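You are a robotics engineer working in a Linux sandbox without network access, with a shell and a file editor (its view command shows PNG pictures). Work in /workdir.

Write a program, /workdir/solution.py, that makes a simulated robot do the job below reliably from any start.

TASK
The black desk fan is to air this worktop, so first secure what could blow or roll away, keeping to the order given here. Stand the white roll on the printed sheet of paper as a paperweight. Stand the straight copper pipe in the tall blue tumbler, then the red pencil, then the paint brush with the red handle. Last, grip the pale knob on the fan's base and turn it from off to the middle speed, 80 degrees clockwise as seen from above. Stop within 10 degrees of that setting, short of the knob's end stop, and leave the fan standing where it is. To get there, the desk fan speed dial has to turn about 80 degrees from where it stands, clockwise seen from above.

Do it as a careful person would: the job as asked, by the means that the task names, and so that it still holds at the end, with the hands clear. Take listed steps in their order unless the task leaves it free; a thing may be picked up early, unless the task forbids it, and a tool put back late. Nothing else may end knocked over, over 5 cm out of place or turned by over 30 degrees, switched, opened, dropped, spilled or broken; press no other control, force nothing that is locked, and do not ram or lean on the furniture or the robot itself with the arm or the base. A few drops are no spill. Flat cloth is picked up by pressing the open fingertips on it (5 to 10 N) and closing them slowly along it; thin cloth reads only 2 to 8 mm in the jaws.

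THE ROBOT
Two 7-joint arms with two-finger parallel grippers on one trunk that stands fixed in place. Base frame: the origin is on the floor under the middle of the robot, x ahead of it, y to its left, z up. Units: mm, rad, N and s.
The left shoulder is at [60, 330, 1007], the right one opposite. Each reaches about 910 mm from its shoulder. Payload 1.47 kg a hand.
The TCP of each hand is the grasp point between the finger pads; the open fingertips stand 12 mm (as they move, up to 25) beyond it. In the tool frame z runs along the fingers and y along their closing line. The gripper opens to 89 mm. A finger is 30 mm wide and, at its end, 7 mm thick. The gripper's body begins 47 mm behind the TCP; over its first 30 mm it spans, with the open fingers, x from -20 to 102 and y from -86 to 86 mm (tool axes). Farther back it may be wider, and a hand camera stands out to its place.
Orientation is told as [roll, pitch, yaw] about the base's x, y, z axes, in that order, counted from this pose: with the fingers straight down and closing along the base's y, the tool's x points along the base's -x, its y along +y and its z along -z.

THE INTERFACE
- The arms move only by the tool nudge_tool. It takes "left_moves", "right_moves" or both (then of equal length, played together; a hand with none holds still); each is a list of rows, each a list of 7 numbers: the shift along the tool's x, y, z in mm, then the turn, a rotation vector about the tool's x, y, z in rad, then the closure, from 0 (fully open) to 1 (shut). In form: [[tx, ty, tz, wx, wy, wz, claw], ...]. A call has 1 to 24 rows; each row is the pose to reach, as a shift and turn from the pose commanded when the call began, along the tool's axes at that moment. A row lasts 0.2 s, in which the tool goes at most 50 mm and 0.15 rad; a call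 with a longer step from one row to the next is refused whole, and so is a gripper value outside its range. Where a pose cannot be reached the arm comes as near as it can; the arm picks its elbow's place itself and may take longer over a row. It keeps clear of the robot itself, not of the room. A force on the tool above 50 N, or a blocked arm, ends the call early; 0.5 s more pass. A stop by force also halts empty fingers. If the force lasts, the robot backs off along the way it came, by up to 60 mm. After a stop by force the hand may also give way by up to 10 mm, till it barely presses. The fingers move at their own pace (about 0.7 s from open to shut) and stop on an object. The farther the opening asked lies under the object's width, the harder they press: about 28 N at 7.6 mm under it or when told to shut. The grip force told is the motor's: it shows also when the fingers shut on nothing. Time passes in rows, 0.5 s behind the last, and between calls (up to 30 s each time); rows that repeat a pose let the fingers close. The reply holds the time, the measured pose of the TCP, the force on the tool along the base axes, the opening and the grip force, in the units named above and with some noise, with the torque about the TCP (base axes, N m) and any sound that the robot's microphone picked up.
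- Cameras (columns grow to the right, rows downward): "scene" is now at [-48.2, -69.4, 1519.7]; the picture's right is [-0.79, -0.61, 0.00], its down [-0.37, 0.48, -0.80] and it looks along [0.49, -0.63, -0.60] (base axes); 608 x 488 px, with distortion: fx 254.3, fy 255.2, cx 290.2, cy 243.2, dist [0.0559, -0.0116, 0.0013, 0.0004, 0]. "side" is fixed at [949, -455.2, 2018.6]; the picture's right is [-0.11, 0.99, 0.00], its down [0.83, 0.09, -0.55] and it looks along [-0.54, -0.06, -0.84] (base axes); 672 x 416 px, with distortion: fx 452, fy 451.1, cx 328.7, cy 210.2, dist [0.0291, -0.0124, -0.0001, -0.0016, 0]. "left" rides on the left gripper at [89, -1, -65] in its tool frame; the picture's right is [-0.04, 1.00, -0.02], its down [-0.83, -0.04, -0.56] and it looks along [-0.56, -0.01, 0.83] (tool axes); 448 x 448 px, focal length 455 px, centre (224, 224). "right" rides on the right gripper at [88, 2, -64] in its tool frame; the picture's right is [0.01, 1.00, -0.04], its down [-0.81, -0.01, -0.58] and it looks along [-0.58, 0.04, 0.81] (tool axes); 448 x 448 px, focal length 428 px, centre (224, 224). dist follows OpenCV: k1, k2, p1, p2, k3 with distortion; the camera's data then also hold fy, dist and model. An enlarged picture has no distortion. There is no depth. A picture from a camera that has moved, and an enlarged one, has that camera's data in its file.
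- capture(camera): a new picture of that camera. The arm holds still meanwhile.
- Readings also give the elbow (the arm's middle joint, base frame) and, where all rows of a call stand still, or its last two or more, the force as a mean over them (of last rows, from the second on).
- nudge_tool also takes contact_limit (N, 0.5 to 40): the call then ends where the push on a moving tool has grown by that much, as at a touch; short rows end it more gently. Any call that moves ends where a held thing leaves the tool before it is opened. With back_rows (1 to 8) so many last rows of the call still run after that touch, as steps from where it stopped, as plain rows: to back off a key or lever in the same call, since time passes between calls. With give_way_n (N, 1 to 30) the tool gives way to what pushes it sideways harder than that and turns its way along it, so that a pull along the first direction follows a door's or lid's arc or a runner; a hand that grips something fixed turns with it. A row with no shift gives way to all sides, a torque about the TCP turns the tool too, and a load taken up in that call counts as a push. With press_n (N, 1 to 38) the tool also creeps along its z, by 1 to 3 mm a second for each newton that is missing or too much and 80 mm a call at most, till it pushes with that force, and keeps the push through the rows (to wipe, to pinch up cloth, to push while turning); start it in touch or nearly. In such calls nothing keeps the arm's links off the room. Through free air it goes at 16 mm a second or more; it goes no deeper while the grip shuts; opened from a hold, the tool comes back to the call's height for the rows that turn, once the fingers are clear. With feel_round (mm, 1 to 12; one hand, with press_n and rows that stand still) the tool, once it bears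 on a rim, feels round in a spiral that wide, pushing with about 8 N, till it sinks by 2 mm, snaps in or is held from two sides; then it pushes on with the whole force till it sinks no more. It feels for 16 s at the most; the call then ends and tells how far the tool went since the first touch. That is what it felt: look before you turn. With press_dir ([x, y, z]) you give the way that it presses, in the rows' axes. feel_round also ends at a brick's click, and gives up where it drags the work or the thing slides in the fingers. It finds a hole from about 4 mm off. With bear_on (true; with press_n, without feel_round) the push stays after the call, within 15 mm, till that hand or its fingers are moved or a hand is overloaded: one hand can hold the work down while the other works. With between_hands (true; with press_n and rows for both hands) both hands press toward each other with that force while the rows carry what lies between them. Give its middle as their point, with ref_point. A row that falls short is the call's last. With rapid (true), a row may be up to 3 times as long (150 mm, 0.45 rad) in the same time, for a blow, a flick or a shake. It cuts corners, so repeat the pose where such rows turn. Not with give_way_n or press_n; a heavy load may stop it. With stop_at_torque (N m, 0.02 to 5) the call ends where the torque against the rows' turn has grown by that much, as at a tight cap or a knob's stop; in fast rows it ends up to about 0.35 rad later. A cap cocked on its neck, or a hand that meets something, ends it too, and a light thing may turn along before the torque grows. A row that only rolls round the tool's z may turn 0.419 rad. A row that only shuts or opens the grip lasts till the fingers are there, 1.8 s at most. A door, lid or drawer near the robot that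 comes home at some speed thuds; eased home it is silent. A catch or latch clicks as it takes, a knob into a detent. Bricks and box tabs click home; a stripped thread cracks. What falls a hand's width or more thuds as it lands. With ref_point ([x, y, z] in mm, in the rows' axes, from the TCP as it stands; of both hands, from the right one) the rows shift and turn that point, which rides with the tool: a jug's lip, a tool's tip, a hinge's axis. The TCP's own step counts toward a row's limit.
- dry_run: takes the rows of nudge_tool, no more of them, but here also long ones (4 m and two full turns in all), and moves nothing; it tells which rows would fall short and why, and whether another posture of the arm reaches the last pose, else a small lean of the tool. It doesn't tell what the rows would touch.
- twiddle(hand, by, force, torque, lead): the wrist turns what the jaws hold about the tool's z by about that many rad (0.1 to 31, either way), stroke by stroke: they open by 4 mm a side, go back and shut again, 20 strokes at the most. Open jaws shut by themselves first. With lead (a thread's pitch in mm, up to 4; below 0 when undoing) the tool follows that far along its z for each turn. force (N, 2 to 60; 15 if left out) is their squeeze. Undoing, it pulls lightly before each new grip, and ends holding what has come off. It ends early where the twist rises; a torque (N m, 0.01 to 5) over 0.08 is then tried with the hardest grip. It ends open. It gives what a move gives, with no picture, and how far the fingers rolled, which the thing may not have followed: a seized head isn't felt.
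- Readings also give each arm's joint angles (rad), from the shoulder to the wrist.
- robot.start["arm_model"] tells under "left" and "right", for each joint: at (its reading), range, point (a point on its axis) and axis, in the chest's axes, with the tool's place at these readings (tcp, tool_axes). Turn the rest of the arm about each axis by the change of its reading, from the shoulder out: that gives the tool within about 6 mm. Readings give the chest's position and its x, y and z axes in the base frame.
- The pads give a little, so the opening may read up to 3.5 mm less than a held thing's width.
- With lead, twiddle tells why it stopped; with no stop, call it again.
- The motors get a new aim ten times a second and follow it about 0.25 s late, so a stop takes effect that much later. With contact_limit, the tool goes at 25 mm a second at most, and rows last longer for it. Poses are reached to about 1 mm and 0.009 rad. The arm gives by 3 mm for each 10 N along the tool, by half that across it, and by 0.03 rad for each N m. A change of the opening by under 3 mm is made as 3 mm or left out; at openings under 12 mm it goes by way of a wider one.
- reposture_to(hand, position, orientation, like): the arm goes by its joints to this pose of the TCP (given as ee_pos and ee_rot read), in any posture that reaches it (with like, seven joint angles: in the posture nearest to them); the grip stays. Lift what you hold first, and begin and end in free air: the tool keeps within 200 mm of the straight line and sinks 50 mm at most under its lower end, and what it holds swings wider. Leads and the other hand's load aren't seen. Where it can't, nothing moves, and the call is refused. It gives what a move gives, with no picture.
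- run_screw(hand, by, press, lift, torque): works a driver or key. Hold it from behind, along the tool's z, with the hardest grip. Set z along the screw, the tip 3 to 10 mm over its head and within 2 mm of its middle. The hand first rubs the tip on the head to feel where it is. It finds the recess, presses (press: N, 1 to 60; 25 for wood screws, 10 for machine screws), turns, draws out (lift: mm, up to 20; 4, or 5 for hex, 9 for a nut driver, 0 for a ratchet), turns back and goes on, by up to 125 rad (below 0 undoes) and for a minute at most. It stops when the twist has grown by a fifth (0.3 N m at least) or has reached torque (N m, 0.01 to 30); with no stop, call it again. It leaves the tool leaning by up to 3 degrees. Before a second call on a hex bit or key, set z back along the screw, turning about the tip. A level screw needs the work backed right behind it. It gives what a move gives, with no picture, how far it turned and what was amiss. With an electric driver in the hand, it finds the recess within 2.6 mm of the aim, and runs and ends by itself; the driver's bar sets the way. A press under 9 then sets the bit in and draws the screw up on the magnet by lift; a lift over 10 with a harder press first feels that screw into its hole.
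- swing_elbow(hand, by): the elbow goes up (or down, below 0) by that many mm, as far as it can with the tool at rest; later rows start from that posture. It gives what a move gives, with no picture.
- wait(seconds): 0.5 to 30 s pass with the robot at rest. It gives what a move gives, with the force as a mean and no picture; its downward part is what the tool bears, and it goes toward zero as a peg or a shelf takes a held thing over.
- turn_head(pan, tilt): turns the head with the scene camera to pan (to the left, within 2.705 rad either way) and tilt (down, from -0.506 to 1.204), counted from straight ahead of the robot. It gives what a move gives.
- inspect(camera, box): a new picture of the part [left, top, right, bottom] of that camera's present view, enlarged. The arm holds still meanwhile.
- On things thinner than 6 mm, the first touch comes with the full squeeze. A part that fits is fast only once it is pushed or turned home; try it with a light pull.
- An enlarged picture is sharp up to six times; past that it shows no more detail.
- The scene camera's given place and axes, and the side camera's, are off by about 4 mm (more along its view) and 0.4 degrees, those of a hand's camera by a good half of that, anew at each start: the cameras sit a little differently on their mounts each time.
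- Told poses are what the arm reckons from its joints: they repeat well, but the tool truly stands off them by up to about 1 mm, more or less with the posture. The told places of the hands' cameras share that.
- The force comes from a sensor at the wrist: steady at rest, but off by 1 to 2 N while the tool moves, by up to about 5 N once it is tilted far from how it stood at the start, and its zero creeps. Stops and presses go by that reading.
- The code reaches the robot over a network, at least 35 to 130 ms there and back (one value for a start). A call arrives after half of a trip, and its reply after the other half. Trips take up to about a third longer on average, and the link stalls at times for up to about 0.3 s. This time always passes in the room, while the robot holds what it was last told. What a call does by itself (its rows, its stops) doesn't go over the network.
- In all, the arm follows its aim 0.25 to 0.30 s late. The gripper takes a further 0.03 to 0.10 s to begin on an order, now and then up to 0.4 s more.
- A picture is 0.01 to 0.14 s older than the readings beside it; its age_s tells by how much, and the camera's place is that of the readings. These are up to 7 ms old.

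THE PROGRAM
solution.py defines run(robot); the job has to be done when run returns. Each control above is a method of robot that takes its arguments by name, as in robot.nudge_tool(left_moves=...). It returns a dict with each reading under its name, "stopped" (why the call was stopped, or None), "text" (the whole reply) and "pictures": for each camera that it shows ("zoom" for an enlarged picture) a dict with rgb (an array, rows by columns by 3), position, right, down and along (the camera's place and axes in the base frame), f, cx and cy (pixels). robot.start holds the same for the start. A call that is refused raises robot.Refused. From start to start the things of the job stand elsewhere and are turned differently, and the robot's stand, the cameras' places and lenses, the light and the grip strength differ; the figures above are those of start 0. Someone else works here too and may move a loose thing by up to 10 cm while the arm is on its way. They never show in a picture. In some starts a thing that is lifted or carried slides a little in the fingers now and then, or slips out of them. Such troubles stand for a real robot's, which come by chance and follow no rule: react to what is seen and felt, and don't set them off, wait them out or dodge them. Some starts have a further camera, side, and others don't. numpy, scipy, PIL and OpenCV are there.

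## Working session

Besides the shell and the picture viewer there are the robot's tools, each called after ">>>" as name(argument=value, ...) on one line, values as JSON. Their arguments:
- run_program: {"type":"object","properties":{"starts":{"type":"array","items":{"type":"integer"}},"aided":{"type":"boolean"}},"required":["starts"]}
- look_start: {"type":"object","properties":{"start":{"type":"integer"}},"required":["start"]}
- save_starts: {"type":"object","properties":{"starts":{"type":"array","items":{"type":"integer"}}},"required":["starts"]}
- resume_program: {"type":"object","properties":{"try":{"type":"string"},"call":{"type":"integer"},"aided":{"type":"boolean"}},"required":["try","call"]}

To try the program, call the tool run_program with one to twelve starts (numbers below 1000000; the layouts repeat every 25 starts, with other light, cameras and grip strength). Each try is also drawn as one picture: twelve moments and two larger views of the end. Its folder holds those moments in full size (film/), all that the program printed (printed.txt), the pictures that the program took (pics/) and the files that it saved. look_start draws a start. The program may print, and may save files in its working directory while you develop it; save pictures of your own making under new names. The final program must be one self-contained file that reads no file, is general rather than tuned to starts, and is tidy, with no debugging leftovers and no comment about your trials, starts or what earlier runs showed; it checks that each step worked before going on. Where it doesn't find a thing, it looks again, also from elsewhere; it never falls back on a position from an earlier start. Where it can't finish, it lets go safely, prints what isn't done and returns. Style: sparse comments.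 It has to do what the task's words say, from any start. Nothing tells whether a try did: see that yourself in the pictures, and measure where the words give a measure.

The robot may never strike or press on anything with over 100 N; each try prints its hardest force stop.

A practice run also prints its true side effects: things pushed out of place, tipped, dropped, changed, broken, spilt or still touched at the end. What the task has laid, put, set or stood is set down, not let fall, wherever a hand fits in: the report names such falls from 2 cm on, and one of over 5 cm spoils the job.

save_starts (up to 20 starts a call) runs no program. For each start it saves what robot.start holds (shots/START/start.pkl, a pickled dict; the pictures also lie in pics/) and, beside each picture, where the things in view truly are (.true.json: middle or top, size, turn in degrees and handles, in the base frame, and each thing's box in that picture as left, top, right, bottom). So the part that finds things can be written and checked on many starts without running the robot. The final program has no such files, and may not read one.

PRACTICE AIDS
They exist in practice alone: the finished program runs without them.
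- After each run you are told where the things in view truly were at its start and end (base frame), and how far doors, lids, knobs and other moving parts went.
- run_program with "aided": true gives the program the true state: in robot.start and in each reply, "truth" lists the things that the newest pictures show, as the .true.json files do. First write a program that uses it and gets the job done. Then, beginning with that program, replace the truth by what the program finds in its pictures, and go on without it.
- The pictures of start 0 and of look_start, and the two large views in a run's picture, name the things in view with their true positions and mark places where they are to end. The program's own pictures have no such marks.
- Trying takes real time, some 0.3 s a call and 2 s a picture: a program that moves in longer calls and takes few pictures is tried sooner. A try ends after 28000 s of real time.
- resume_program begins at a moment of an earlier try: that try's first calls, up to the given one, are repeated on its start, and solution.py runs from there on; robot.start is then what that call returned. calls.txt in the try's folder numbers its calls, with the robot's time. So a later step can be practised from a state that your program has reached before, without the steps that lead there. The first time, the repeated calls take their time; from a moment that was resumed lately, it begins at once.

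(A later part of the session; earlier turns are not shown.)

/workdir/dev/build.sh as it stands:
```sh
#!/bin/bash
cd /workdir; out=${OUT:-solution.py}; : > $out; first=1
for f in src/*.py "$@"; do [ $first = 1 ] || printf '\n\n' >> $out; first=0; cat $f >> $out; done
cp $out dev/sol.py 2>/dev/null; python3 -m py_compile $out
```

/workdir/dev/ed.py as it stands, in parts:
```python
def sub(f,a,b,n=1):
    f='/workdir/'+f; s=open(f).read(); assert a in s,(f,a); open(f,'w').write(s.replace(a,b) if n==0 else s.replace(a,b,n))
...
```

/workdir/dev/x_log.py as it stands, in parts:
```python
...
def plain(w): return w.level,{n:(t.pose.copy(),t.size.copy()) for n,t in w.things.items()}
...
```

```bash
cd /workdir && cat src/g_plan.py src/h_look.py
```

```text
# ---------------------------------------------------------------- choosing grips and places

PAD = np.array([[x, 0, -z] for x in np.linspace(-15, 15, 31) for z in range(37)], float)
HOVER = 40.0
RELAY_COST = 3.0
FALL_COST = 0.05
# How far off the tumbler's axis a rod's lower end is put, as a share of its width, and its outward lean in degrees.
SEATING = {"pipe": (0.06, 8.5), "pencil": (0.17, 4.5), "brush": (0.19, -4.5)}


@dataclass
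class Grip:
    """The tool's pose and the gripped point in the thing's frame. Jaws set on with a skew swing it into line."""
    pose: np.ndarray
    point: np.ndarray
    width: float
    cost: float
    opening: float = FULL_GAP
    skew: float = 0.0

    def swung(self, pose, share=1.0):
        return turned_about(pose, apply(pose, self.point), UP * self.skew * share)

    def on(self, pose):
        return self.swung(pose) @ self.pose


@dataclass
class Pick:
    arm: Arm
    thing: Thing
    grip: Grip
    posture: np.ndarray
    cost: float
    relay: np.ndarray = None


@dataclass
class Seat:
    """Where a rod is let go: the tool's pose and the rod's lower end, in the tumbler's frame."""
    tumbler: Thing
    pose: np.ndarray
    end: np.ndarray


def opening_for(thing, skew=0.0, play=26.0):
    return min(FULL_GAP, (thing.size[1] + 22 * abs(np.sin(skew))) / np.cos(skew) + play)


def release_gap(rod):
    return rod.size[1] + (20 if rod.name == "brush" else 6)


def lowest_corner(axes, gap):
    """The height of the pads' lowest corner, counted from the TCP."""
    return ((PAD + tip_length(gap) * UP) @ axes[2]).min()


def low_grip(axes, width, height):
    """The pose in which the pads just reach the ground and bear on a low thing at the origin."""
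    pad, lowest = (PAD + tip_length(width) * UP) @ axes.T, lowest_corner(axes, width)
    x, y, _ = pad[pad[:, 2] < lowest + height].mean(0)
    return pose_of([-x, -y, -lowest], axes)


def square_grips(thing):
    length, width, height = thing.size
    if thing.name == "roll":
        point = (height - 24) * UP
        azimuths, tilts = (range(0, 360, 15), range(0, 81, 20)) if thing.upright else (range(-30, 31, 10), range(30, 91, 15))
        for azimuth, tilt, camera_up in product(azimuths, tilts, (False, True)):
            axes = tool_axes(rad(azimuth), rad(tilt), camera_up)
            yield Grip(pose_of(point - 5 * axes[:, 2], axes), point, width, (tilt / 80 if thing.upright else azimuth / 25) ** 2)
        return
    if thing.name == "brush":
        places = [(-0.3, width, 0), (-0.19, width, 0), (-0.42, width, 2), (0.12, 0.4 * width, 0), (0.36, 0.6 * width, 1)]
    else:
        places = [(share, width, 0) for share in (-0.38, -0.2, 0, 0.2, 0.38)]
    for (share, width, cost), tilt, camera_up in product(places, range(-60, 61, 15), (False, True)):
        point = np.array([share * length, 0, 0])
        pose = low_grip(tool_axes(0.0, rad(tilt), camera_up), width, height)
        yield Grip(shifted(pose, point), point, width, cost + (tilt / 60) ** 4)


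def grips_for(world, thing, skew, play):
    """Those grips at that skew that do not swing the thing against another."""
    for grip, angle in product(square_grips(thing), {skew, -skew}):
        tilt = np.arccos(np.clip(-grip.on(thing.pose)[2, 2], -1, 1))
        grip = replace(grip, opening=opening_for(thing, skew, play), skew=angle, cost=grip.cost + 30 * (skew * tilt) ** 2)
        swing = [replace(thing, pose=grip.swung(thing.pose, share)).balls() for share in np.linspace(0, 1, 6 if skew else 1)]
        room = [(world.distance(balls[:, :3], [thing.name]) - balls[:, 3]).min() for balls in swing]
        if min(room) >= min(room[0], 3):
            yield grip


def pick_way(goal):
    """From the grip straight up, then back to where the hand's camera sees the place."""
    return [goal] + [shifted(goal, HOVER * UP - back * goal[:3, 2]) for back in (0, 25, 50, 75)]


def placing_way(goal):
    """Covers the empty hand's way out, and ends over the place."""
    way = pick_way(goal)
    return way[::-1] + way[1:2]


def pick_costs(arm, thing, poses, grips):
    ways = [pick_way(grip.on(pose)) for pose in poses for grip in grips]
    costs, postures = arm.track(ways, grips[0].opening, [thing.name], tries=8)
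    costs = costs.reshape(len(poses), -1) + [grip.cost for grip in grips]
    return costs, postures.reshape(len(poses), -1, 7)


def sheet_places(world, roll):
    """Poses for the roll on the sheet, and their costs."""
    offsets = np.array([[0, 0, 0], [-25, 0, 0], [25, 0, 0], [-50, 0, 0], [50, 0, 0], [0, -20, 0], [0, 20, 0]])
    feet = apply(world.things["sheet"].pose, offsets)
    costs = norm(offsets) / 12 + np.maximum(0, roll.size[0] / 2 + 8 - world.distance(feet, ["roll"]))
    return [pose_of(foot, turn(UP * yaw)) for foot in feet for yaw in rad(range(0, 360, 30))], np.repeat(costs, 12)


def spare_places(body, thing):
    """Poses on bare worktop where the thing could be put down for a new grip."""
    world, places = body.world, []
    for room in (28, 15, 5):
        spots = world.spots(room + 10, [thing.name])
        spots = spots[world.reach(spots) < 800]
        if len(spots) and len(places) < 30:
            laid = [thing.at(spot, body.rng.uniform(0, 2 * np.pi)) for spot in body.rng.choice(spots, 400)]
            places += [other.pose for other in laid if world.spare(other.footprint(), [thing.name]).min() > room]
    return places[:90]


def seat_for(arm, rod, grip, side):
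    """The deepest seat toward that side at which the hand stays clear of the tumbler. The brush goes handle first."""
    tumbler, (off_axis, lean) = arm.world.things["tumbler"], SEATING[rod.name]
    side = side * [1, 0.6 if rod.name == "brush" else 1, 0]
    offset, flip = off_axis * tumbler.size[1] * side, turn(UP * np.pi * (rod.name != "brush" and grip.point[0] > 0))
    upright = pose_of(offset, turn(rad(lean) * np.cross(UP, side)) @ turn([0, np.pi / 2, 0]))
    tool = upright @ pose_of(-rod.size * [1, 0, 1] / 2, flip) @ grip.pose
    balls, heights = hand_balls(release_gap(rod), arm.camera), np.arange(tumbler.size[2] + 80, 9, -2.0)
    centres = tumbler.foot + apply(tool, balls[:, :3]) + heights[:, None, None] * UP
    clear = (tumbler.distance(centres) - balls[:, 3]).min(1) > 3
    lift = heights[max(np.cumprod(clear).sum() - 1, 0)] * UP
    return Seat(tumbler, shifted(tool, lift), offset + lift)


def seats_for(arm, rod, grip):
    return [seat_for(arm, rod, grip, side) for side in np.r_[heading(rad(range(0, 360, 45))), np.zeros((1, 3))]]


def highest_release(rod, tumbler):
    """With its lower end no higher than this, the rod's middle lies well under the rim."""
    return tumbler.size[2] - rod.size[0] / 2 - 15


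def seat_cost(seat, rod, tumbler):
    return FALL_COST * seat.end[2] if seat.end[2] < highest_release(rod, tumbler) else np.inf


def seat_way(seat, yaw):
    """From the seat up, over to the tumbler's axis, and out of its mouth."""
    rim = seat.tumbler.size[2]
    ends = [*np.linspace(seat.end, [*seat.end[:2], rim - 38], 3), (rim - 15) * UP, (rim + 30) * UP]
    return [pose_of(seat.tumbler.foot, turn(UP * yaw)) @ shifted(seat.pose, end - seat.end) for end in ends]


def goal_cost(arm, thing, grip):
    if thing.name == "roll":
        places, costs = sheet_places(arm.world, thing)
        return (arm.track([pick_way(place @ grip.pose) for place in places], FULL_GAP, ["roll"], tries=8)[0] + costs).min()
    tumbler = arm.world.things["tumbler"]
    seat = seat_for(arm, thing, grip, heading(np.pi))
    camera_up = seat.pose[2, 0] > 0
    cost = seat_cost(seat, thing, tumbler) + 0.7 * camera_up
    if np.isinf(cost):
        return cost
    ways = [seat_way(seat, yaw) for yaw in rad(range(0, 360, 20))]
    return cost + arm.track(ways, release_gap(thing), [thing.name, "tumbler"], tries=8)[0].min()


def goal_costs(arm, thing, grips):
    """Grips that differ only by a turn about the upright share their cost."""
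    keys = [tuple(np.round([*grip.pose[2], grip.pose[:3, 3] @ grip.pose[:3, 2], grip.pose[:3, 3] @ grip.pose[:3, 0]], 2))
            for grip in grips]
    costs = {key: goal_cost(arm, thing, grip) for key, grip in dict(zip(keys, grips)).items()}
    return np.array([costs[key] for key in keys])


def best_pick(body, thing, grips):
    """The grip that gets the thing to its goal, or else to a place from where another one does."""
    picking = {arm: [part[0] for part in pick_costs(arm, thing, [thing.pose], grips)] for arm in body.arms}
    ending = {arm: goal_costs(arm, thing, grips) for arm in body.arms}
    picks = [Pick(arm, thing, grip, posture, cost) for arm in body.arms
             for grip, posture, cost in zip(grips, picking[arm][1], picking[arm][0] + ending[arm])]
    best = min(picks, key=lambda pick: pick.cost)
    own = np.array([grip.cost for grip in grips])
    square = [replace(grip, skew=0.0, opening=opening_for(thing)) for grip in grips]
    places = spare_places(body, thing)
    if not places or best.cost < min((costs + own).min() for costs in ending.values()) + RELAY_COST:
        return best
    onward = np.full(len(places), np.inf)
    for arm in body.arms:
        chosen = np.argsort(ending[arm] + own)[:5]
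        costs = pick_costs(arm, thing, places, [square[k] for k in chosen])[0]
        onward = np.minimum(onward, (costs + ending[arm][chosen]).min(1))
    for arm in body.arms:
        chosen = np.argsort(picking[arm][0])[:4]
        costs = pick_costs(arm, thing, places, [square[k] for k in chosen])[0] + picking[arm][0][chosen]
        costs = costs / 2 + onward[:, None] + RELAY_COST
        place, k = np.unravel_index(np.argmin(costs), costs.shape)
        if costs[place, k] < best.cost:
            best = Pick(arm, thing, grips[chosen[k]], picking[arm][1][chosen[k]], costs[place, k], places[place])
    return best


def plan_pick(body, thing):
    """In a tight spot, the jaws open less or are set on with a skew."""
    end_for_end = [] if thing.upright else [replace(thing, pose=turned_about(thing.pose, thing.middle, UP * np.pi))]
    for skew, play in ((0, 26), (0, 13), (18, 14), (35, 16), (50, 18)):
        options = [(same, list(grips_for(body.world, same, rad(skew), play))) for same in [thing] + end_for_end]
        picks = [best_pick(body, same, grips) for same, grips in options if grips]
        if any(np.isfinite(pick.cost) for pick in picks):
            return min(picks, key=lambda pick: pick.cost)
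    raise Trouble(f"no arm can take the {thing.name} to its place")


def off_knob(pose):
    return shifted(pose, 10 * UP - 50 * pose[:3, 2])


def knob_ways(knob, angle):
    """Ways back from the end of a clockwise stroke to its start, each with a step away at both ends."""
    width, _, height = knob.size
    ways = []
    for tilt, camera_up, azimuth in product(range(45, 86, 10), (False, True), range(0, 360, 10)):
        grip = shifted(low_grip(tool_axes(rad(azimuth), rad(tilt), camera_up), width, height / 2), knob.foot + 3 * UP)
        arc = [turned_about(grip, knob.foot, -UP * part) for part in np.linspace(angle, 0, 7)]
        ways.append([off_knob(arc[0]), *arc, off_knob(grip)])
    return ways
# ---------------------------------------------------------------- looking for things

# The camera's distance, and its elevations in degrees from the best to the worst.
VIEWS = {"roll": (340, (58, 72, 45)), "sheet": (430, (70, 55, 45)), "tumbler": (330, (88, 78, 62, 48)),
         "knob": (240, (40, 32, 48)), "wide": (520, (75, 60, 45, 35)), **{rod: (340, (75, 60, 45)) for rod in RODS}}
MOST_LOOKS = 30


def survey_triple(body, azimuth):
    """Three pictures from high over the worktop, a little apart."""
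    target = TRUNK_BALLS[0, :3] * [1, 1, 0] + 880 * heading(azimuth) + 1060 * UP
    arm = min(body.arms, key=lambda arm: norm(target - arm.chain.shoulder))
    away = (target - arm.chain.shoulder) * [1, 1, 0]
    out, across = unit(away), np.cross(UP, unit(away))
    stands = product(np.clip(norm(away) - 430, 210, 320) + np.array([0, -40, 40, 80]), (640, 610))
    ways = [[arm.aim(camera_pose(arm.chain.shoulder + reach * out + height * UP + shift, target))
             for shift in (-35 * across, 55 * out + 10 * UP, 35 * across)] for reach, height in stands] * 3
    way = ways[body.approach({arm: ways}, FULL_GAP, extras=0.3 * (np.arange(len(ways)) % 8))[1]]
    pictures = [arm.picture()]
    for pose in way[1::-1]:
        arm.move(pose)
        pictures.append(arm.picture())
    return pictures


def survey(body):
    """Chart the worktop that the head faces, sweeping wider till the fan shows."""
    pan, triples = body.readings["head pan, tilt"][0], []
    for sweep in ((30, 10, -10, -30), (-50, 0, 50), (75, -75)):
        for offset in sweep:
            with suppress(NoWay):
                triples.append(survey_triple(body, pan + rad(offset)))
        if triples:
            chart(body.world, triples)
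        if "fan" in body.world.things:
            return
    raise Trouble("the worktop with the fan is nowhere to be seen")


def feel_level(body):
    """Touch three bare spots among the things with the fingertips, for the worktop's exact height."""
    world, gap, errors = body.world, 40.0, []
    spots = world.spots(35)
    if not len(spots):
        raise Trouble("there is no bare spot on the worktop")
    spots = body.rng.choice(spots, 150)
    grips = [low_grip(tool_axes(azimuth, rad(20), True), gap, 1) for azimuth in body.rng.uniform(0, 2 * np.pi, 150)]
    ways = [placing_way(shifted(grip, spot)) for grip, spot in zip(grips, spots)]
    centre = np.mean([thing.foot for thing in world.things.values()], 0)
    extras = norm(spots - centre) / 300 - np.minimum(world.spare(spots), 70) / 20
    for _ in range(3):
        arm, k = body.approach(dict.fromkeys(body.arms, ways), gap, extras=extras)
        with arm.leaving_by(ways[k][-1]):
            errors.append(arm.lower(ways[k][-2], 25))
        extras += 3 * (norm(spots - spots[k]) < 60)
    error = np.median(errors)
    if abs(error) > 23:
        raise Trouble("the worktop was not felt where it was seen")
    world.level += error
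    for thing in world.things.values():
        thing.pose = shifted(thing.pose, error * UP)


def face(arms, target, view, skip, dislike):
    """Point a hand's camera at the target along a clear line of sight; dislike gives a cost for each camera pose."""
    body, (distance, elevations) = arms[0].body, VIEWS[view]
    cameras, extras = [], []
    for (rank, up), around in product(enumerate(rad(elevations)), rad(range(0, 360, 20))):
        sight = np.cos(up) * heading(around) + np.sin(up) * UP
        clear = body.world.distance(target + np.linspace(40, distance, 25)[:, None] * sight, skip).min()
        for roll in (0, np.pi):
            cameras.append(camera_pose(target + distance * sight, target, roll))
            extras.append(0.7 * rank + 4 * np.clip(1 - clear / 60, 0, 2) ** 2 + dislike(cameras[-1]))
    return body.approach({arm: [[arm.aim(camera)] for camera in cameras] for arm in arms}, FULL_GAP, extras=extras)[0]


def spot(arm, name, close=True):
    """Take a picture; returns it and what may be the named thing in it."""
    if name == "knob":
        picture, fan = arm.picture(zoom=2 if close else 1), arm.world.things["fan"]
        x, y, _ = picture.on_level([picture.lens[:2, 2]], knob_of(fan).middle[2])[0]
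        found = [fit_knob(picture, fan.at([x, y, fan.foot[2]], fan.yaw))]
        return picture, [sighting for sighting in found if norm(sighting.thing.foot - fan.foot) < 160]
    picture = arm.picture()
    note_moves(arm.world, picture)
    return picture, sightings(picture, name, arm.world)


def sure(found):
    return bool(found) and found[0].misfit < 1


def calibrate(arm, picture, thing):
    """Seen with the camera turned about, a thing seems to shift by twice the mount's error. Returns it corrected."""
    with suppress(NoWay):
        face([arm], thing.middle, thing.name, [thing.name], lambda camera: 6 * camera[:3, 0] @ picture.axes[:, 0])
        again, found = spot(arm, thing.name)
        if sure(found) and norm(found[0].thing.middle - thing.middle) < 25:
            first, second = [p.axes[:, :2] - np.outer(p.axes[:, 2], p.axes[2, :2]) / p.axes[2, 2] for p in (picture, again)]
            shift = found[0].thing.middle - thing.middle
            arm.mount_error = np.linalg.lstsq(np.r_[first - second, 0.4 * np.eye(2)], np.r_[shift, 0, 0], rcond=None)[0]
            return replace(thing, pose=shifted(thing.pose, first @ arm.mount_error))
    return thing


def sweep_targets(world, origin):
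    """Points spread over the part of the worktop that the arms reach, the nearest to origin first."""
    points = world.worktop.points[::3, ::3].reshape(-1, 3)
    points, targets = points[(world.reach(points) < 900) & (world.inland(points) > 30)], []
    for point in sorted(points, key=lambda point: norm(point - origin)):
        if all(norm(point - target) > 260 for target in targets):
            targets.append(point)
    return targets


def note_moves(world, picture):
    """Keep track of the things that stand in the arms' way."""
    for name in set(ROUND) & set(world.things):
        for sighting in sightings(picture, name, world)[:1]:
            if sighting.misfit < 0.75 and 20 < norm(sighting.thing.middle - world.things[name].middle) < 160:
                world.things[name] = sighting.thing


def find(body, name, pictures=None):
    """Look closely where the thing was last seen, from two sides, then all over, following up what looks like it.

    The pictures are added to the given list, and taken from elsewhere than those already in it.
    """
    world, pictures = body.world, [] if pictures is None else pictures
    last = world.things.get(name, world.things["fan"]).middle
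    visited = [last] * (name in world.things)
    agenda = [(place, name) for place in visited * 2]

    def follow_up(found, at):
        for sighting in found[:8]:
            fresh = all(norm(sighting.thing.middle - place) > 30 for place in visited)
            if sighting.misfit < (4 if fresh else 1):
                visited.append(sighting.thing.middle)
                agenda.insert(at if sighting.misfit < 2.5 else at + 2, (visited[-1], name))
                at += 1

    def repetition(camera):
        return sum(6 * max(0, 1 - norm(camera[:3, 3] - picture.eye) / 180) for picture in pictures)

    follow_up(world.leads.pop(name, []), len(agenda))
    agenda += [(target, "wide") for target in sweep_targets(world, last) * 2]
    for _ in range(MOST_LOOKS):
        if not agenda:
            break
        target, view = agenda.pop(0)
        with suppress(NoWay):
            arm = face(body.arms, target, view, [name, *RODS], repetition)
            picture, found = spot(arm, name, view == name)
            pictures.append(picture)
            if name == "roll" and not sure(found):
                found = trace_roll(pictures[-3:], world, body.rng)
            if view == name and sure(found):
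                thing = found[0].thing if arm.mount_error is not None else calibrate(arm, picture, found[0].thing)
                world.things[name] = thing
                world.worktop.discount([thing])
                return thing
            follow_up(found, 0)
    raise Missing(f"the {name} is nowhere to be seen")
```

```bash
cd /workdir && cat src/i_job.py
```

```text
# ---------------------------------------------------------------- handling things

KNOB_TURN = rad(80)
KNOB_TORQUE = 0.8
TRIES = 10


def check_place(arm, thing, least):
    """Glance at the thing. Where a close look has already cleared up a doubt, less of it need show."""
    doubts = sum(norm(place - thing.middle) < 12 for place in arm.world.doubted)
    if shown_share(arm.picture(), thing, granted=600) < least / 3 ** doubts:
        arm.world.doubted.append(thing.middle)
        raise Trouble(f"the {thing.name} is no longer where it was seen")


def grasp(pick):
    arm, thing, grip = pick.arm, pick.thing, pick.grip
    goal, hover = pick_way(grip.on(thing.pose))[:2]
    arm.go(pick.posture, grip.opening)
    check_place(arm, thing, 0.7)
    arm.move(hover)
    check_place(arm, thing, 0.6)
    with arm.leaving_by(hover):
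        if thing.name in RODS:
            # Open fingers are shorter, so they touch down lower than they close.
            shorter = lowest_corner(goal[:3, :3], arm.gap) - lowest_corner(goal[:3, :3], grip.width)
            over = arm.lower(shifted(goal, -shorter * UP), 5)
            if over > 4:
                raise Trouble(f"a finger met something at the {thing.name}")
            arm.move(shifted(goal, (max(over, -2) + 1) * UP))
        elif arm.feel(goal) and arm.pose[2, 3] > goal[2, 3] + 6:
            raise Trouble(f"a finger met the {thing.name}")
        arm.jaws(0)
        if abs(arm.gap - grip.width) > 0.25 * grip.width + 4:
            arm.jaws(grip.opening)
            raise Trouble(f"the jaws did not close on the {thing.name} as they should")
        arm.load = replace(arm.world.things.pop(thing.name), pose=np.linalg.inv(grip.pose))
    arm.check_load()


def set_down(arm, places, extras=0.0):
    if not places:
        raise NoWay(f"there is no room to put the {arm.load.name} down")
    opening = opening_for(arm.load)
    ways = [placing_way(place @ np.linalg.inv(arm.load.pose)) for place in places]
    *way_out, goal, hover = ways[arm.body.approach({arm: ways}, opening, extras=extras)[1]]
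    with arm.leaving_by(hover, way_out[0]):
        arm.lower(goal, 7)
        arm.check_load()
        arm.jaws(opening)
        arm.forget_load()


def take(body, name):
    """Pick the thing up with a grip that gets it to its goal, putting it down in between where need be."""
    for _ in range(3):
        pick = plan_pick(body, find(body, name))
        grasp(pick)
        if pick.relay is None:
            return pick
        set_down(pick.arm, [pick.relay] * 4)
    raise Trouble(f"no grip on the {name} gets it to its place")


def free_hands(body):
    """Put down what a hand still holds."""
    for arm in body.arms:
        if arm.load:
            arm.jaws(0)
            if arm.gap < EMPTY_GAP:
                arm.forget_load()
            else:
                set_down(arm, spare_places(body, arm.load))


def under_end(rod, seat, yaw, wider):
    """How much each point of the tumbler's floor lies under the rod's end."""
    off_end = (FLOOR * seat.tumbler.size) @ turn(UP * yaw) - seat.end
    return np.exp(-norm(off_end[:, :2] / (np.minimum(rod.size[:0:-1], 30) / 2 + wider)) ** 2)


def seating_cost(rod, seat, yaw, clutter):
    """A rod goes where the floor is bare, and close to the others while the brush is still to come."""
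    under, around = [np.average(clutter, weights=under_end(rod, seat, yaw, wider)) for wider in (4, 20)]
    leaves_room = (rod.name != "brush") * (5 * around + 2 * seat.end[:2].any())
    return FALL_COST * seat.end[2] + 12 * under - leaves_room


def try_seat(arm, seat, yaw, most_short):
    """Lower the held rod toward the seat; tells whether it went far enough to be let go."""
    rod, tumbler, way = arm.load, seat.tumbler, seat_way(seat, yaw)
    arm.feel(*way[-2::-1])
    short = arm.pose[2, 3] - way[0][2, 3]
    with arm.leaving_by(*[pose for pose in way if pose[2, 3] > arm.pose[2, 3]]):
        arm.check_load()
        if seat.end[2] + short > tumbler.size[2] - 25:
            raise Trouble(f"the {rod.name} met the tumbler's rim")
        if short > most_short or seat.end[2] + short > highest_release(rod, tumbler):
            return False
        check_place(arm, tumbler, 0.5)
        arm.jaws(release_gap(rod))
        arm.load = None
        if rod.size[0] > tumbler.size[2]:
            arm.world.things[rod.name] = Thing("block", tumbler.pose, np.r_[tumbler.size[:2], rod.size[0]] + 15)
        return True


def insert(pick, clutter):
    """Stand the held rod in the tumbler, beside what is there already."""
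    arm, rod, things = pick.arm, pick.arm.load, pick.arm.world.things
    tumbler, seats = things["tumbler"], seats_for(arm, rod, pick.grip)
    options = list(product(seats, rad(range(0, 360, 20))))
    ways, costs = [seat_way(*option) for option in options], [seating_cost(rod, *option, clutter) for option in options]
    seat, yaw = options[arm.body.approach({arm: ways}, release_gap(rod), ["tumbler"], costs)[1]]
    try:
        for attempt in range(8):
            if try_seat(arm, seat, yaw, 15 + 9 * attempt):
                return
            clutter = clutter + under_end(rod, seat, yaw, 0)
            others = [other for other in seats if other is not seat]
            seat = others[np.argmin([seating_cost(rod, other, yaw, clutter) for other in others])]
        raise Trouble(f"the {rod.name} does not go down into the tumbler")
    except Trouble:
        # The tumbler may have been moved, so the rod is put aside well clear of it.
        with arm.world.keeping_off(tumbler, [160, 160, 0]):
            free_hands(arm.body)
        raise


def approach_knob(body, angle, opening):
    """Bring a hand before the knob for the longest part of the turn that it can manage."""
    for part in (angle, angle / 2, angle / 3):
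        ways = knob_ways(body.world.things["knob"], part)
        with suppress(NoWay):
            arm, k = body.approach(dict.fromkeys(body.arms, ways), opening, ["knob"])
            return arm, ways[k][-2], part
    raise Trouble("no arm can turn the knob")


def stroke(body, angle):
    """Grip the knob and turn it clockwise by at most the angle; returns how far the hand turned."""
    knob = body.world.things["knob"]
    opening = knob.size[0] + 20
    arm, grip, part = approach_knob(body, angle, opening)
    try:
        if arm.feel(grip):
            raise Trouble("a finger met the fan")
        arm.jaws(0)
        if abs(arm.gap - knob.size[0]) > 7:
            raise Trouble("the jaws did not close on the knob")
        start = arm.pose
        arc = [turned_about(start, knob.foot, -UP * step) for step in np.linspace(0, part, int(abs(part) / 0.065) + 2)[1:]]
        arm.follow(arc, stop_at_torque=KNOB_TORQUE, contact_limit=15)
        return -turn_vector(arm.pose[:3, :3] @ start[:3, :3].T)[2]
    finally:
        arm.jaws(opening)
        arm.line(off_knob(arm.pose), pace=15)


# ---------------------------------------------------------------- the job

class Job:
    def __init__(self, robot):
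        self.body = Body(robot)
        self.world = self.body.world
        self.before = {}
        self.handled = set()
        self.knob_off = None

    def get_ready(self):
        if self.world.level is None:
            for arm in self.body.arms:
                arm.rise()
        survey(self.body)
        feel_level(self.body)

    def weigh_sheet_down(self):
        if "roll" in self.handled:
            find(self.body, "roll")
        find(self.body, "sheet")
        self.handled.add("roll")
        arm = take(self.body, "roll").arm
        set_down(arm, *sheet_places(self.world, arm.load))
        roll, sheet = find(self.body, "roll"), find(self.body, "sheet")
        off_middle = np.abs(apply(np.linalg.inv(sheet.pose), roll.foot))
        if not roll.upright or (off_middle > (sheet.size - roll.size) / 2)[:2].any():
            raise Trouble("the roll does not stand on the sheet")

    def look_inside(self):
        pictures = []
        tumbler = find(self.body, "tumbler", pictures)
        return max(pictures, key=lambda picture: unit(picture.eye - tumbler.foot)[2]), tumbler

    def stand_in_tumbler(self, name):
        inside = self.look_inside()
        before = self.before.setdefault(name, mouth_view(*inside))
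        try:
            pick = take(self.body, name)
        except Missing:
            if name in self.handled or shows_more(before, mouth_view(*inside)):
                return
            raise
        insert(pick, floor_clutter(*inside))
        self.handled.add(name)
        if not shows_more(before, mouth_view(*self.look_inside())):
            raise Trouble(f"the {name} does not show in the tumbler")

    def ridge_bearing(self):
        """Look at the knob from several sides till two views agree."""
        pictures, knobs = [], []
        for _ in range(5):
            knob = find(self.body, "knob", pictures)
            for other in knobs:
                apart = wrapped(other.yaw - knob.yaw, np.pi)
                if abs(apart) < rad(4) and norm(other.foot - knob.foot) < 10:
                    fan = replace(self.world.things["fan"], size=np.full(3, knob.size[0] / KNOB_SHARE))
                    fan = fan.at([*(knob.foot + other.foot)[:2] / 2, self.world.level], fan.yaw)
                    self.world.things.update(fan=fan, knob=knob_of(fan))
                    return knob.yaw + apart / 2
            knobs.append(knob)
        raise Trouble("the knob's setting cannot be read")

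    def set_knob(self):
        for _ in range(4):
            ridge = self.ridge_bearing()
            self.knob_off = ridge if self.knob_off is None else self.knob_off
            left = wrapped(ridge - self.knob_off + KNOB_TURN - rad(20), np.pi) + rad(20)
            if abs(left) < rad(5):
                return
            for _ in range(5):
                if abs(left) > rad(2):
                    left -= stroke(self.body, left)
        raise Trouble("the knob does not stay at the middle speed")

    def persist(self, step):
        """Whatever goes wrong, the step starts over with empty hands and a new look."""
        for tries_left in reversed(range(TRIES)):
            try:
                free_hands(self.body)
                return step()
            except Exception as trouble:
                if isinstance(trouble, Missing) or not tries_left:
                    raise

    def run(self):
        steps = [("find the worktop", self.get_ready), ("stand the roll on the sheet", self.weigh_sheet_down),
                 *[(f"stand the {name} in the tumbler", partial(self.stand_in_tumbler, name)) for name in RODS],
                 ("turn the knob to the middle speed", self.set_knob)]
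        try:
            while steps:
                self.persist(steps[0][1])
                steps.pop(0)
        except Exception as trouble:
            print(f"Stopped because {trouble}. Not done: {', '.join(title for title, _ in steps)}.")
        for arm in self.body.arms:
            try:
                self.persist(arm.park)
            except Exception as trouble:
                print(f"The {arm.side} arm is not drawn back, because {trouble}.")


def run(robot):
    Job(robot).run()
```

```bash
cd /workdir && cp -r src dev/src_023 && OUT=dev/plain.py dev/build.sh && python3 - <<'E'
import ast,re,collections
src=open('dev/plain.py').read()
tree=ast.parse(src)
words=collections.Counter(re.findall(r'[A-Za-z_]\w*',re.sub(r'""".*?"""','',src,flags=re.S)))
for n in ast.walk(tree):
    if isinstance(n,(ast.FunctionDef,ast.ClassDef)) and words[n.name]<2: print('unused def',n.name)
    if isinstance(n,ast.ImportFrom):
        for a in n.names:
            if words[a.name]<2: print('unused import',a.name)
    if isinstance(n,ast.FunctionDef):
        loads={x.id for x in ast.walk(n) if isinstance(x,ast.Name) and isinstance(x.ctx,ast.Load)}
        stores={x.id for x in ast.walk(n) if isinstance(x,ast.Name) and isinstance(x.ctx,ast.Store)}|{a.arg for a in n.args.args}
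        u=stores-loads-{'_','self'}
        if u: print('unused in',n.name,u)
for n in tree.body:
    if isinstance(n,ast.Assign):
        for t in n.targets:
            if words[t.id]<2: print('unused const',t.id)
attrs=collections.Counter((x.attr,type(x.ctx).__name__) for x in ast.walk(tree) if isinstance(x,ast.Attribute))
for (a,c) in attrs:
    if c=='Store' and not attrs[(a,'Load')]: print('attr never read',a)
print('docstrings',sum(1 for n in ast.walk(tree) if isinstance(n,(ast.FunctionDef,ast.ClassDef)) and ast.get_docstring(n)),'defs',sum(1 for n in ast.walk(tree) if isinstance(n,(ast.FunctionDef,ast.ClassDef))))
print('comments',sum(1 for l in src.splitlines() if l.strip().startswith('#')))
E
awk 'length>120 {print FILENAME":"FNR": "length}' src/*.py; cat dev/x_log.py; cat dev/ed.py
```

```text
docstrings 91 defs 203
comments 16
src/c_world.py:50: 125
src/c_world.py:98: 121
src/d_motion.py:82: 123
src/d_motion.py:120: 121
src/d_motion.py:202: 123
src/d_motion.py:213: 123
src/d_motion.py:349: 129
src/e_stereo.py:14: 123
src/f_vision.py:142: 124
src/f_vision.py:144: 121
src/f_vision.py:220: 124
src/f_vision.py:247: 126
src/g_plan.py:70: 125
src/g_plan.py:73: 128
src/g_plan.py:76: 121
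src/g_plan.py:89: 122
src/g_plan.py:90: 125
src/g_plan.py:171: 123
src/g_plan.py:184: 121
src/h_look.py:99: 124
src/i_job.py:152: 123
import pickle, traceback, time
LOG=[]; TRUTH={}; TEXT=[]
np.set_printoptions(precision=1,suppress=True,linewidth=200)
def note(*a): TEXT.append(' '.join(str(x) for x in a))
def stack(): return '>'.join(f.name for f in traceback.extract_stack()[:-2] if f.filename==stack.__code__.co_filename and f.name not in('run','wrapper','picture','call','line','follow','_run','<lambda>','attempt','persist','weigh_sheet_down','stand_in_tumbler','get_ready','try_seat','__exit__','set_knob','approach','go','travel'))
_picture=Arm.picture
def picture(self,zoom=1):
    p=_picture(self,zoom); rd=self.body.readings
    LOG.append((self.side,dict({k:v for k,v in rd.items() if k not in('pictures','arm_model')},tag=CUR[0]+' '+stack().replace('>spot','').split('>')[-1]),dict(rd['pictures'][self.side if zoom==1 else 'zoom'],position=p.eye),p.hidden))
    note('   PIC',len(LOG)-1,self.side,LOG[-1][1]['tag']); return p
Arm.picture=picture
_call=Body.call
def call(self,control,**a):
    try: r=_call(self,control,**a)
    except Trouble as e: note('   REFUSED',stack(),str(e)[:150]); raise
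    TRUTH.update({t['name']:t for t in r.get('truth',[])}); N[0]+=1
    CALLS.append((N[0],control,{s:(r.get(s+'_joint angles'),r.get(s+'_finger_gap')) for s in SIDES},[(x.side,x.load.name,x.load.pose,x.load.size) for x in self.arms if x.load],a.get('like')))
    if control not in('capture','inspect'):
        s=a.get('hand') or ('left' if 'left_moves' in a else 'right'); A=np.array
        note(f"  {N[0]} t{r['t']}",control[:5],s[0],stack(),A(r[s+'_ee_pos']),'F',A(r[s+'_force']),'M',np.round(r[s+'_moment'],2).tolist(),'g',r[s+'_finger_gap'],('STOP '+str(r['stopped'])[:90]) if r['stopped'] else '',r.get('heard') or '')
    return r
Body.call=call
CUR=['']; N=[0]; CALLS=[]
def traced(name,show=lambda a,r:''):
    f=globals()[name]
    def wrapper(*a,**k):
        names=[x for x in a if isinstance(x,str)]; old=CUR[0]
        if names: CUR[0]=names[0]
        t=time.process_time()
        try: r=f(*a,**k)
        except Exception as e: note('!!',name,names,type(e).__name__,e); raise
        finally: CUR[0]=old
        note('==',name,names,show(a,r),f'cpu{time.process_time()-t:.0f}'); return r
    globals()[name]=wrapper
def sh_thing(t): return f'{t.foot} yaw {np.degrees(t.yaw):.0f} {t.size} {"" if t.upright else "LYING"}'
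traced('find',lambda a,r:sh_thing(r))
traced('plan_pick',lambda a,p:f"{p.arm.side} tilt {np.degrees(np.arccos(-p.grip.pose[2,2])):.0f} {'u' if p.grip.pose[2,0]>0 else 'd'} along {p.grip.point[0]:.0f} skew {p.grip.skew:.1f} open {p.grip.opening:.0f} cost {p.cost:.1f} {'RELAY' if p.relay is not None else ''}")
traced('feel_level',lambda a,r:a[0].world.level)
traced('survey',lambda a,r:f'{a[0].world.level} '+' | '.join(n+' '+sh_thing(t) for n,t in a[0].world.things.items()))
traced('insert',lambda a,r:r); traced('grasp'); traced('set_down'); traced('stroke',lambda a,r:f'{np.degrees(a[1]):.1f} -> {np.degrees(r):.1f}'); traced('free_hands')
_travel=Arm.travel
def travel(self,goal):
    try: return _travel(self,goal)
    except NoWay as e: note('   NOWAY',e); raise
Arm.travel=travel
_spot=spot
def spot(arm,name,close=True):
    p,f=_spot(arm,name,close); TEXT[-1]+=f" {'' if close else 'wide'} el{np.degrees(np.arcsin(-p.axes[2,2])):.0f} "+str([round(float(x.misfit),1) for x in f[:3]]); return p,f
_differ=shows_more
def shows_more(a,b): note('== differ',np.round(np.percentile(np.where(norm(MOUTH[:, None] - MOUTH) < 0.085, norm(b[:, None] - a), np.inf).min(1),95),2)); return _differ(a,b)
_share=shown_share
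def shown_share(p,t,**k):
    r=_share(p,t,**k)
    if t.size[2]>0: note('== share',t.name,round(float(r),2))
    return r
traced('calibrate',lambda a,r:f'{a[0].side} {a[0].mount_error}')
_persist=Job.persist
def persist(self,step):
    def wrapper():
        try: return step()
        except Exception as e: note('TROUBLE',type(e).__name__,e,'' if isinstance(e,Trouble) else traceback.format_exc()); WORLDS.append((N[0],plain(self.world))); raise
    return _persist(self,wrapper)
Job.persist=persist; WORLDS=[]
def plain(w): return w.level,{n:(t.pose.copy(),t.size.copy()) for n,t in w.things.items()}
def run(robot):
    job=Job(robot)
    try: job.run()
    except Exception: note(traceback.format_exc()); raise
    finally:
        WORLDS.append((N[0],plain(job.world)))
        pickle.dump((dict(robot.start),LOG,WORLDS,CALLS),open('log.pkl','wb')); open('log.txt','w').write('\n'.join(TEXT)+'\n')
def sub(f,a,b,n=1):
    f='/workdir/'+f; s=open(f).read(); assert a in s,(f,a); open(f,'w').write(s.replace(a,b) if n==0 else s.replace(a,b,n))
def cut(f,a,b,new):
    """replace from a up to (not including) b; b=None -> end"""
    f='/workdir/'+f; s=open(f).read(); i=s.index(a); j=len(s) if b is None else s.index(b,i); open(f,'w').write(s[:i]+new+s[j:])
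```

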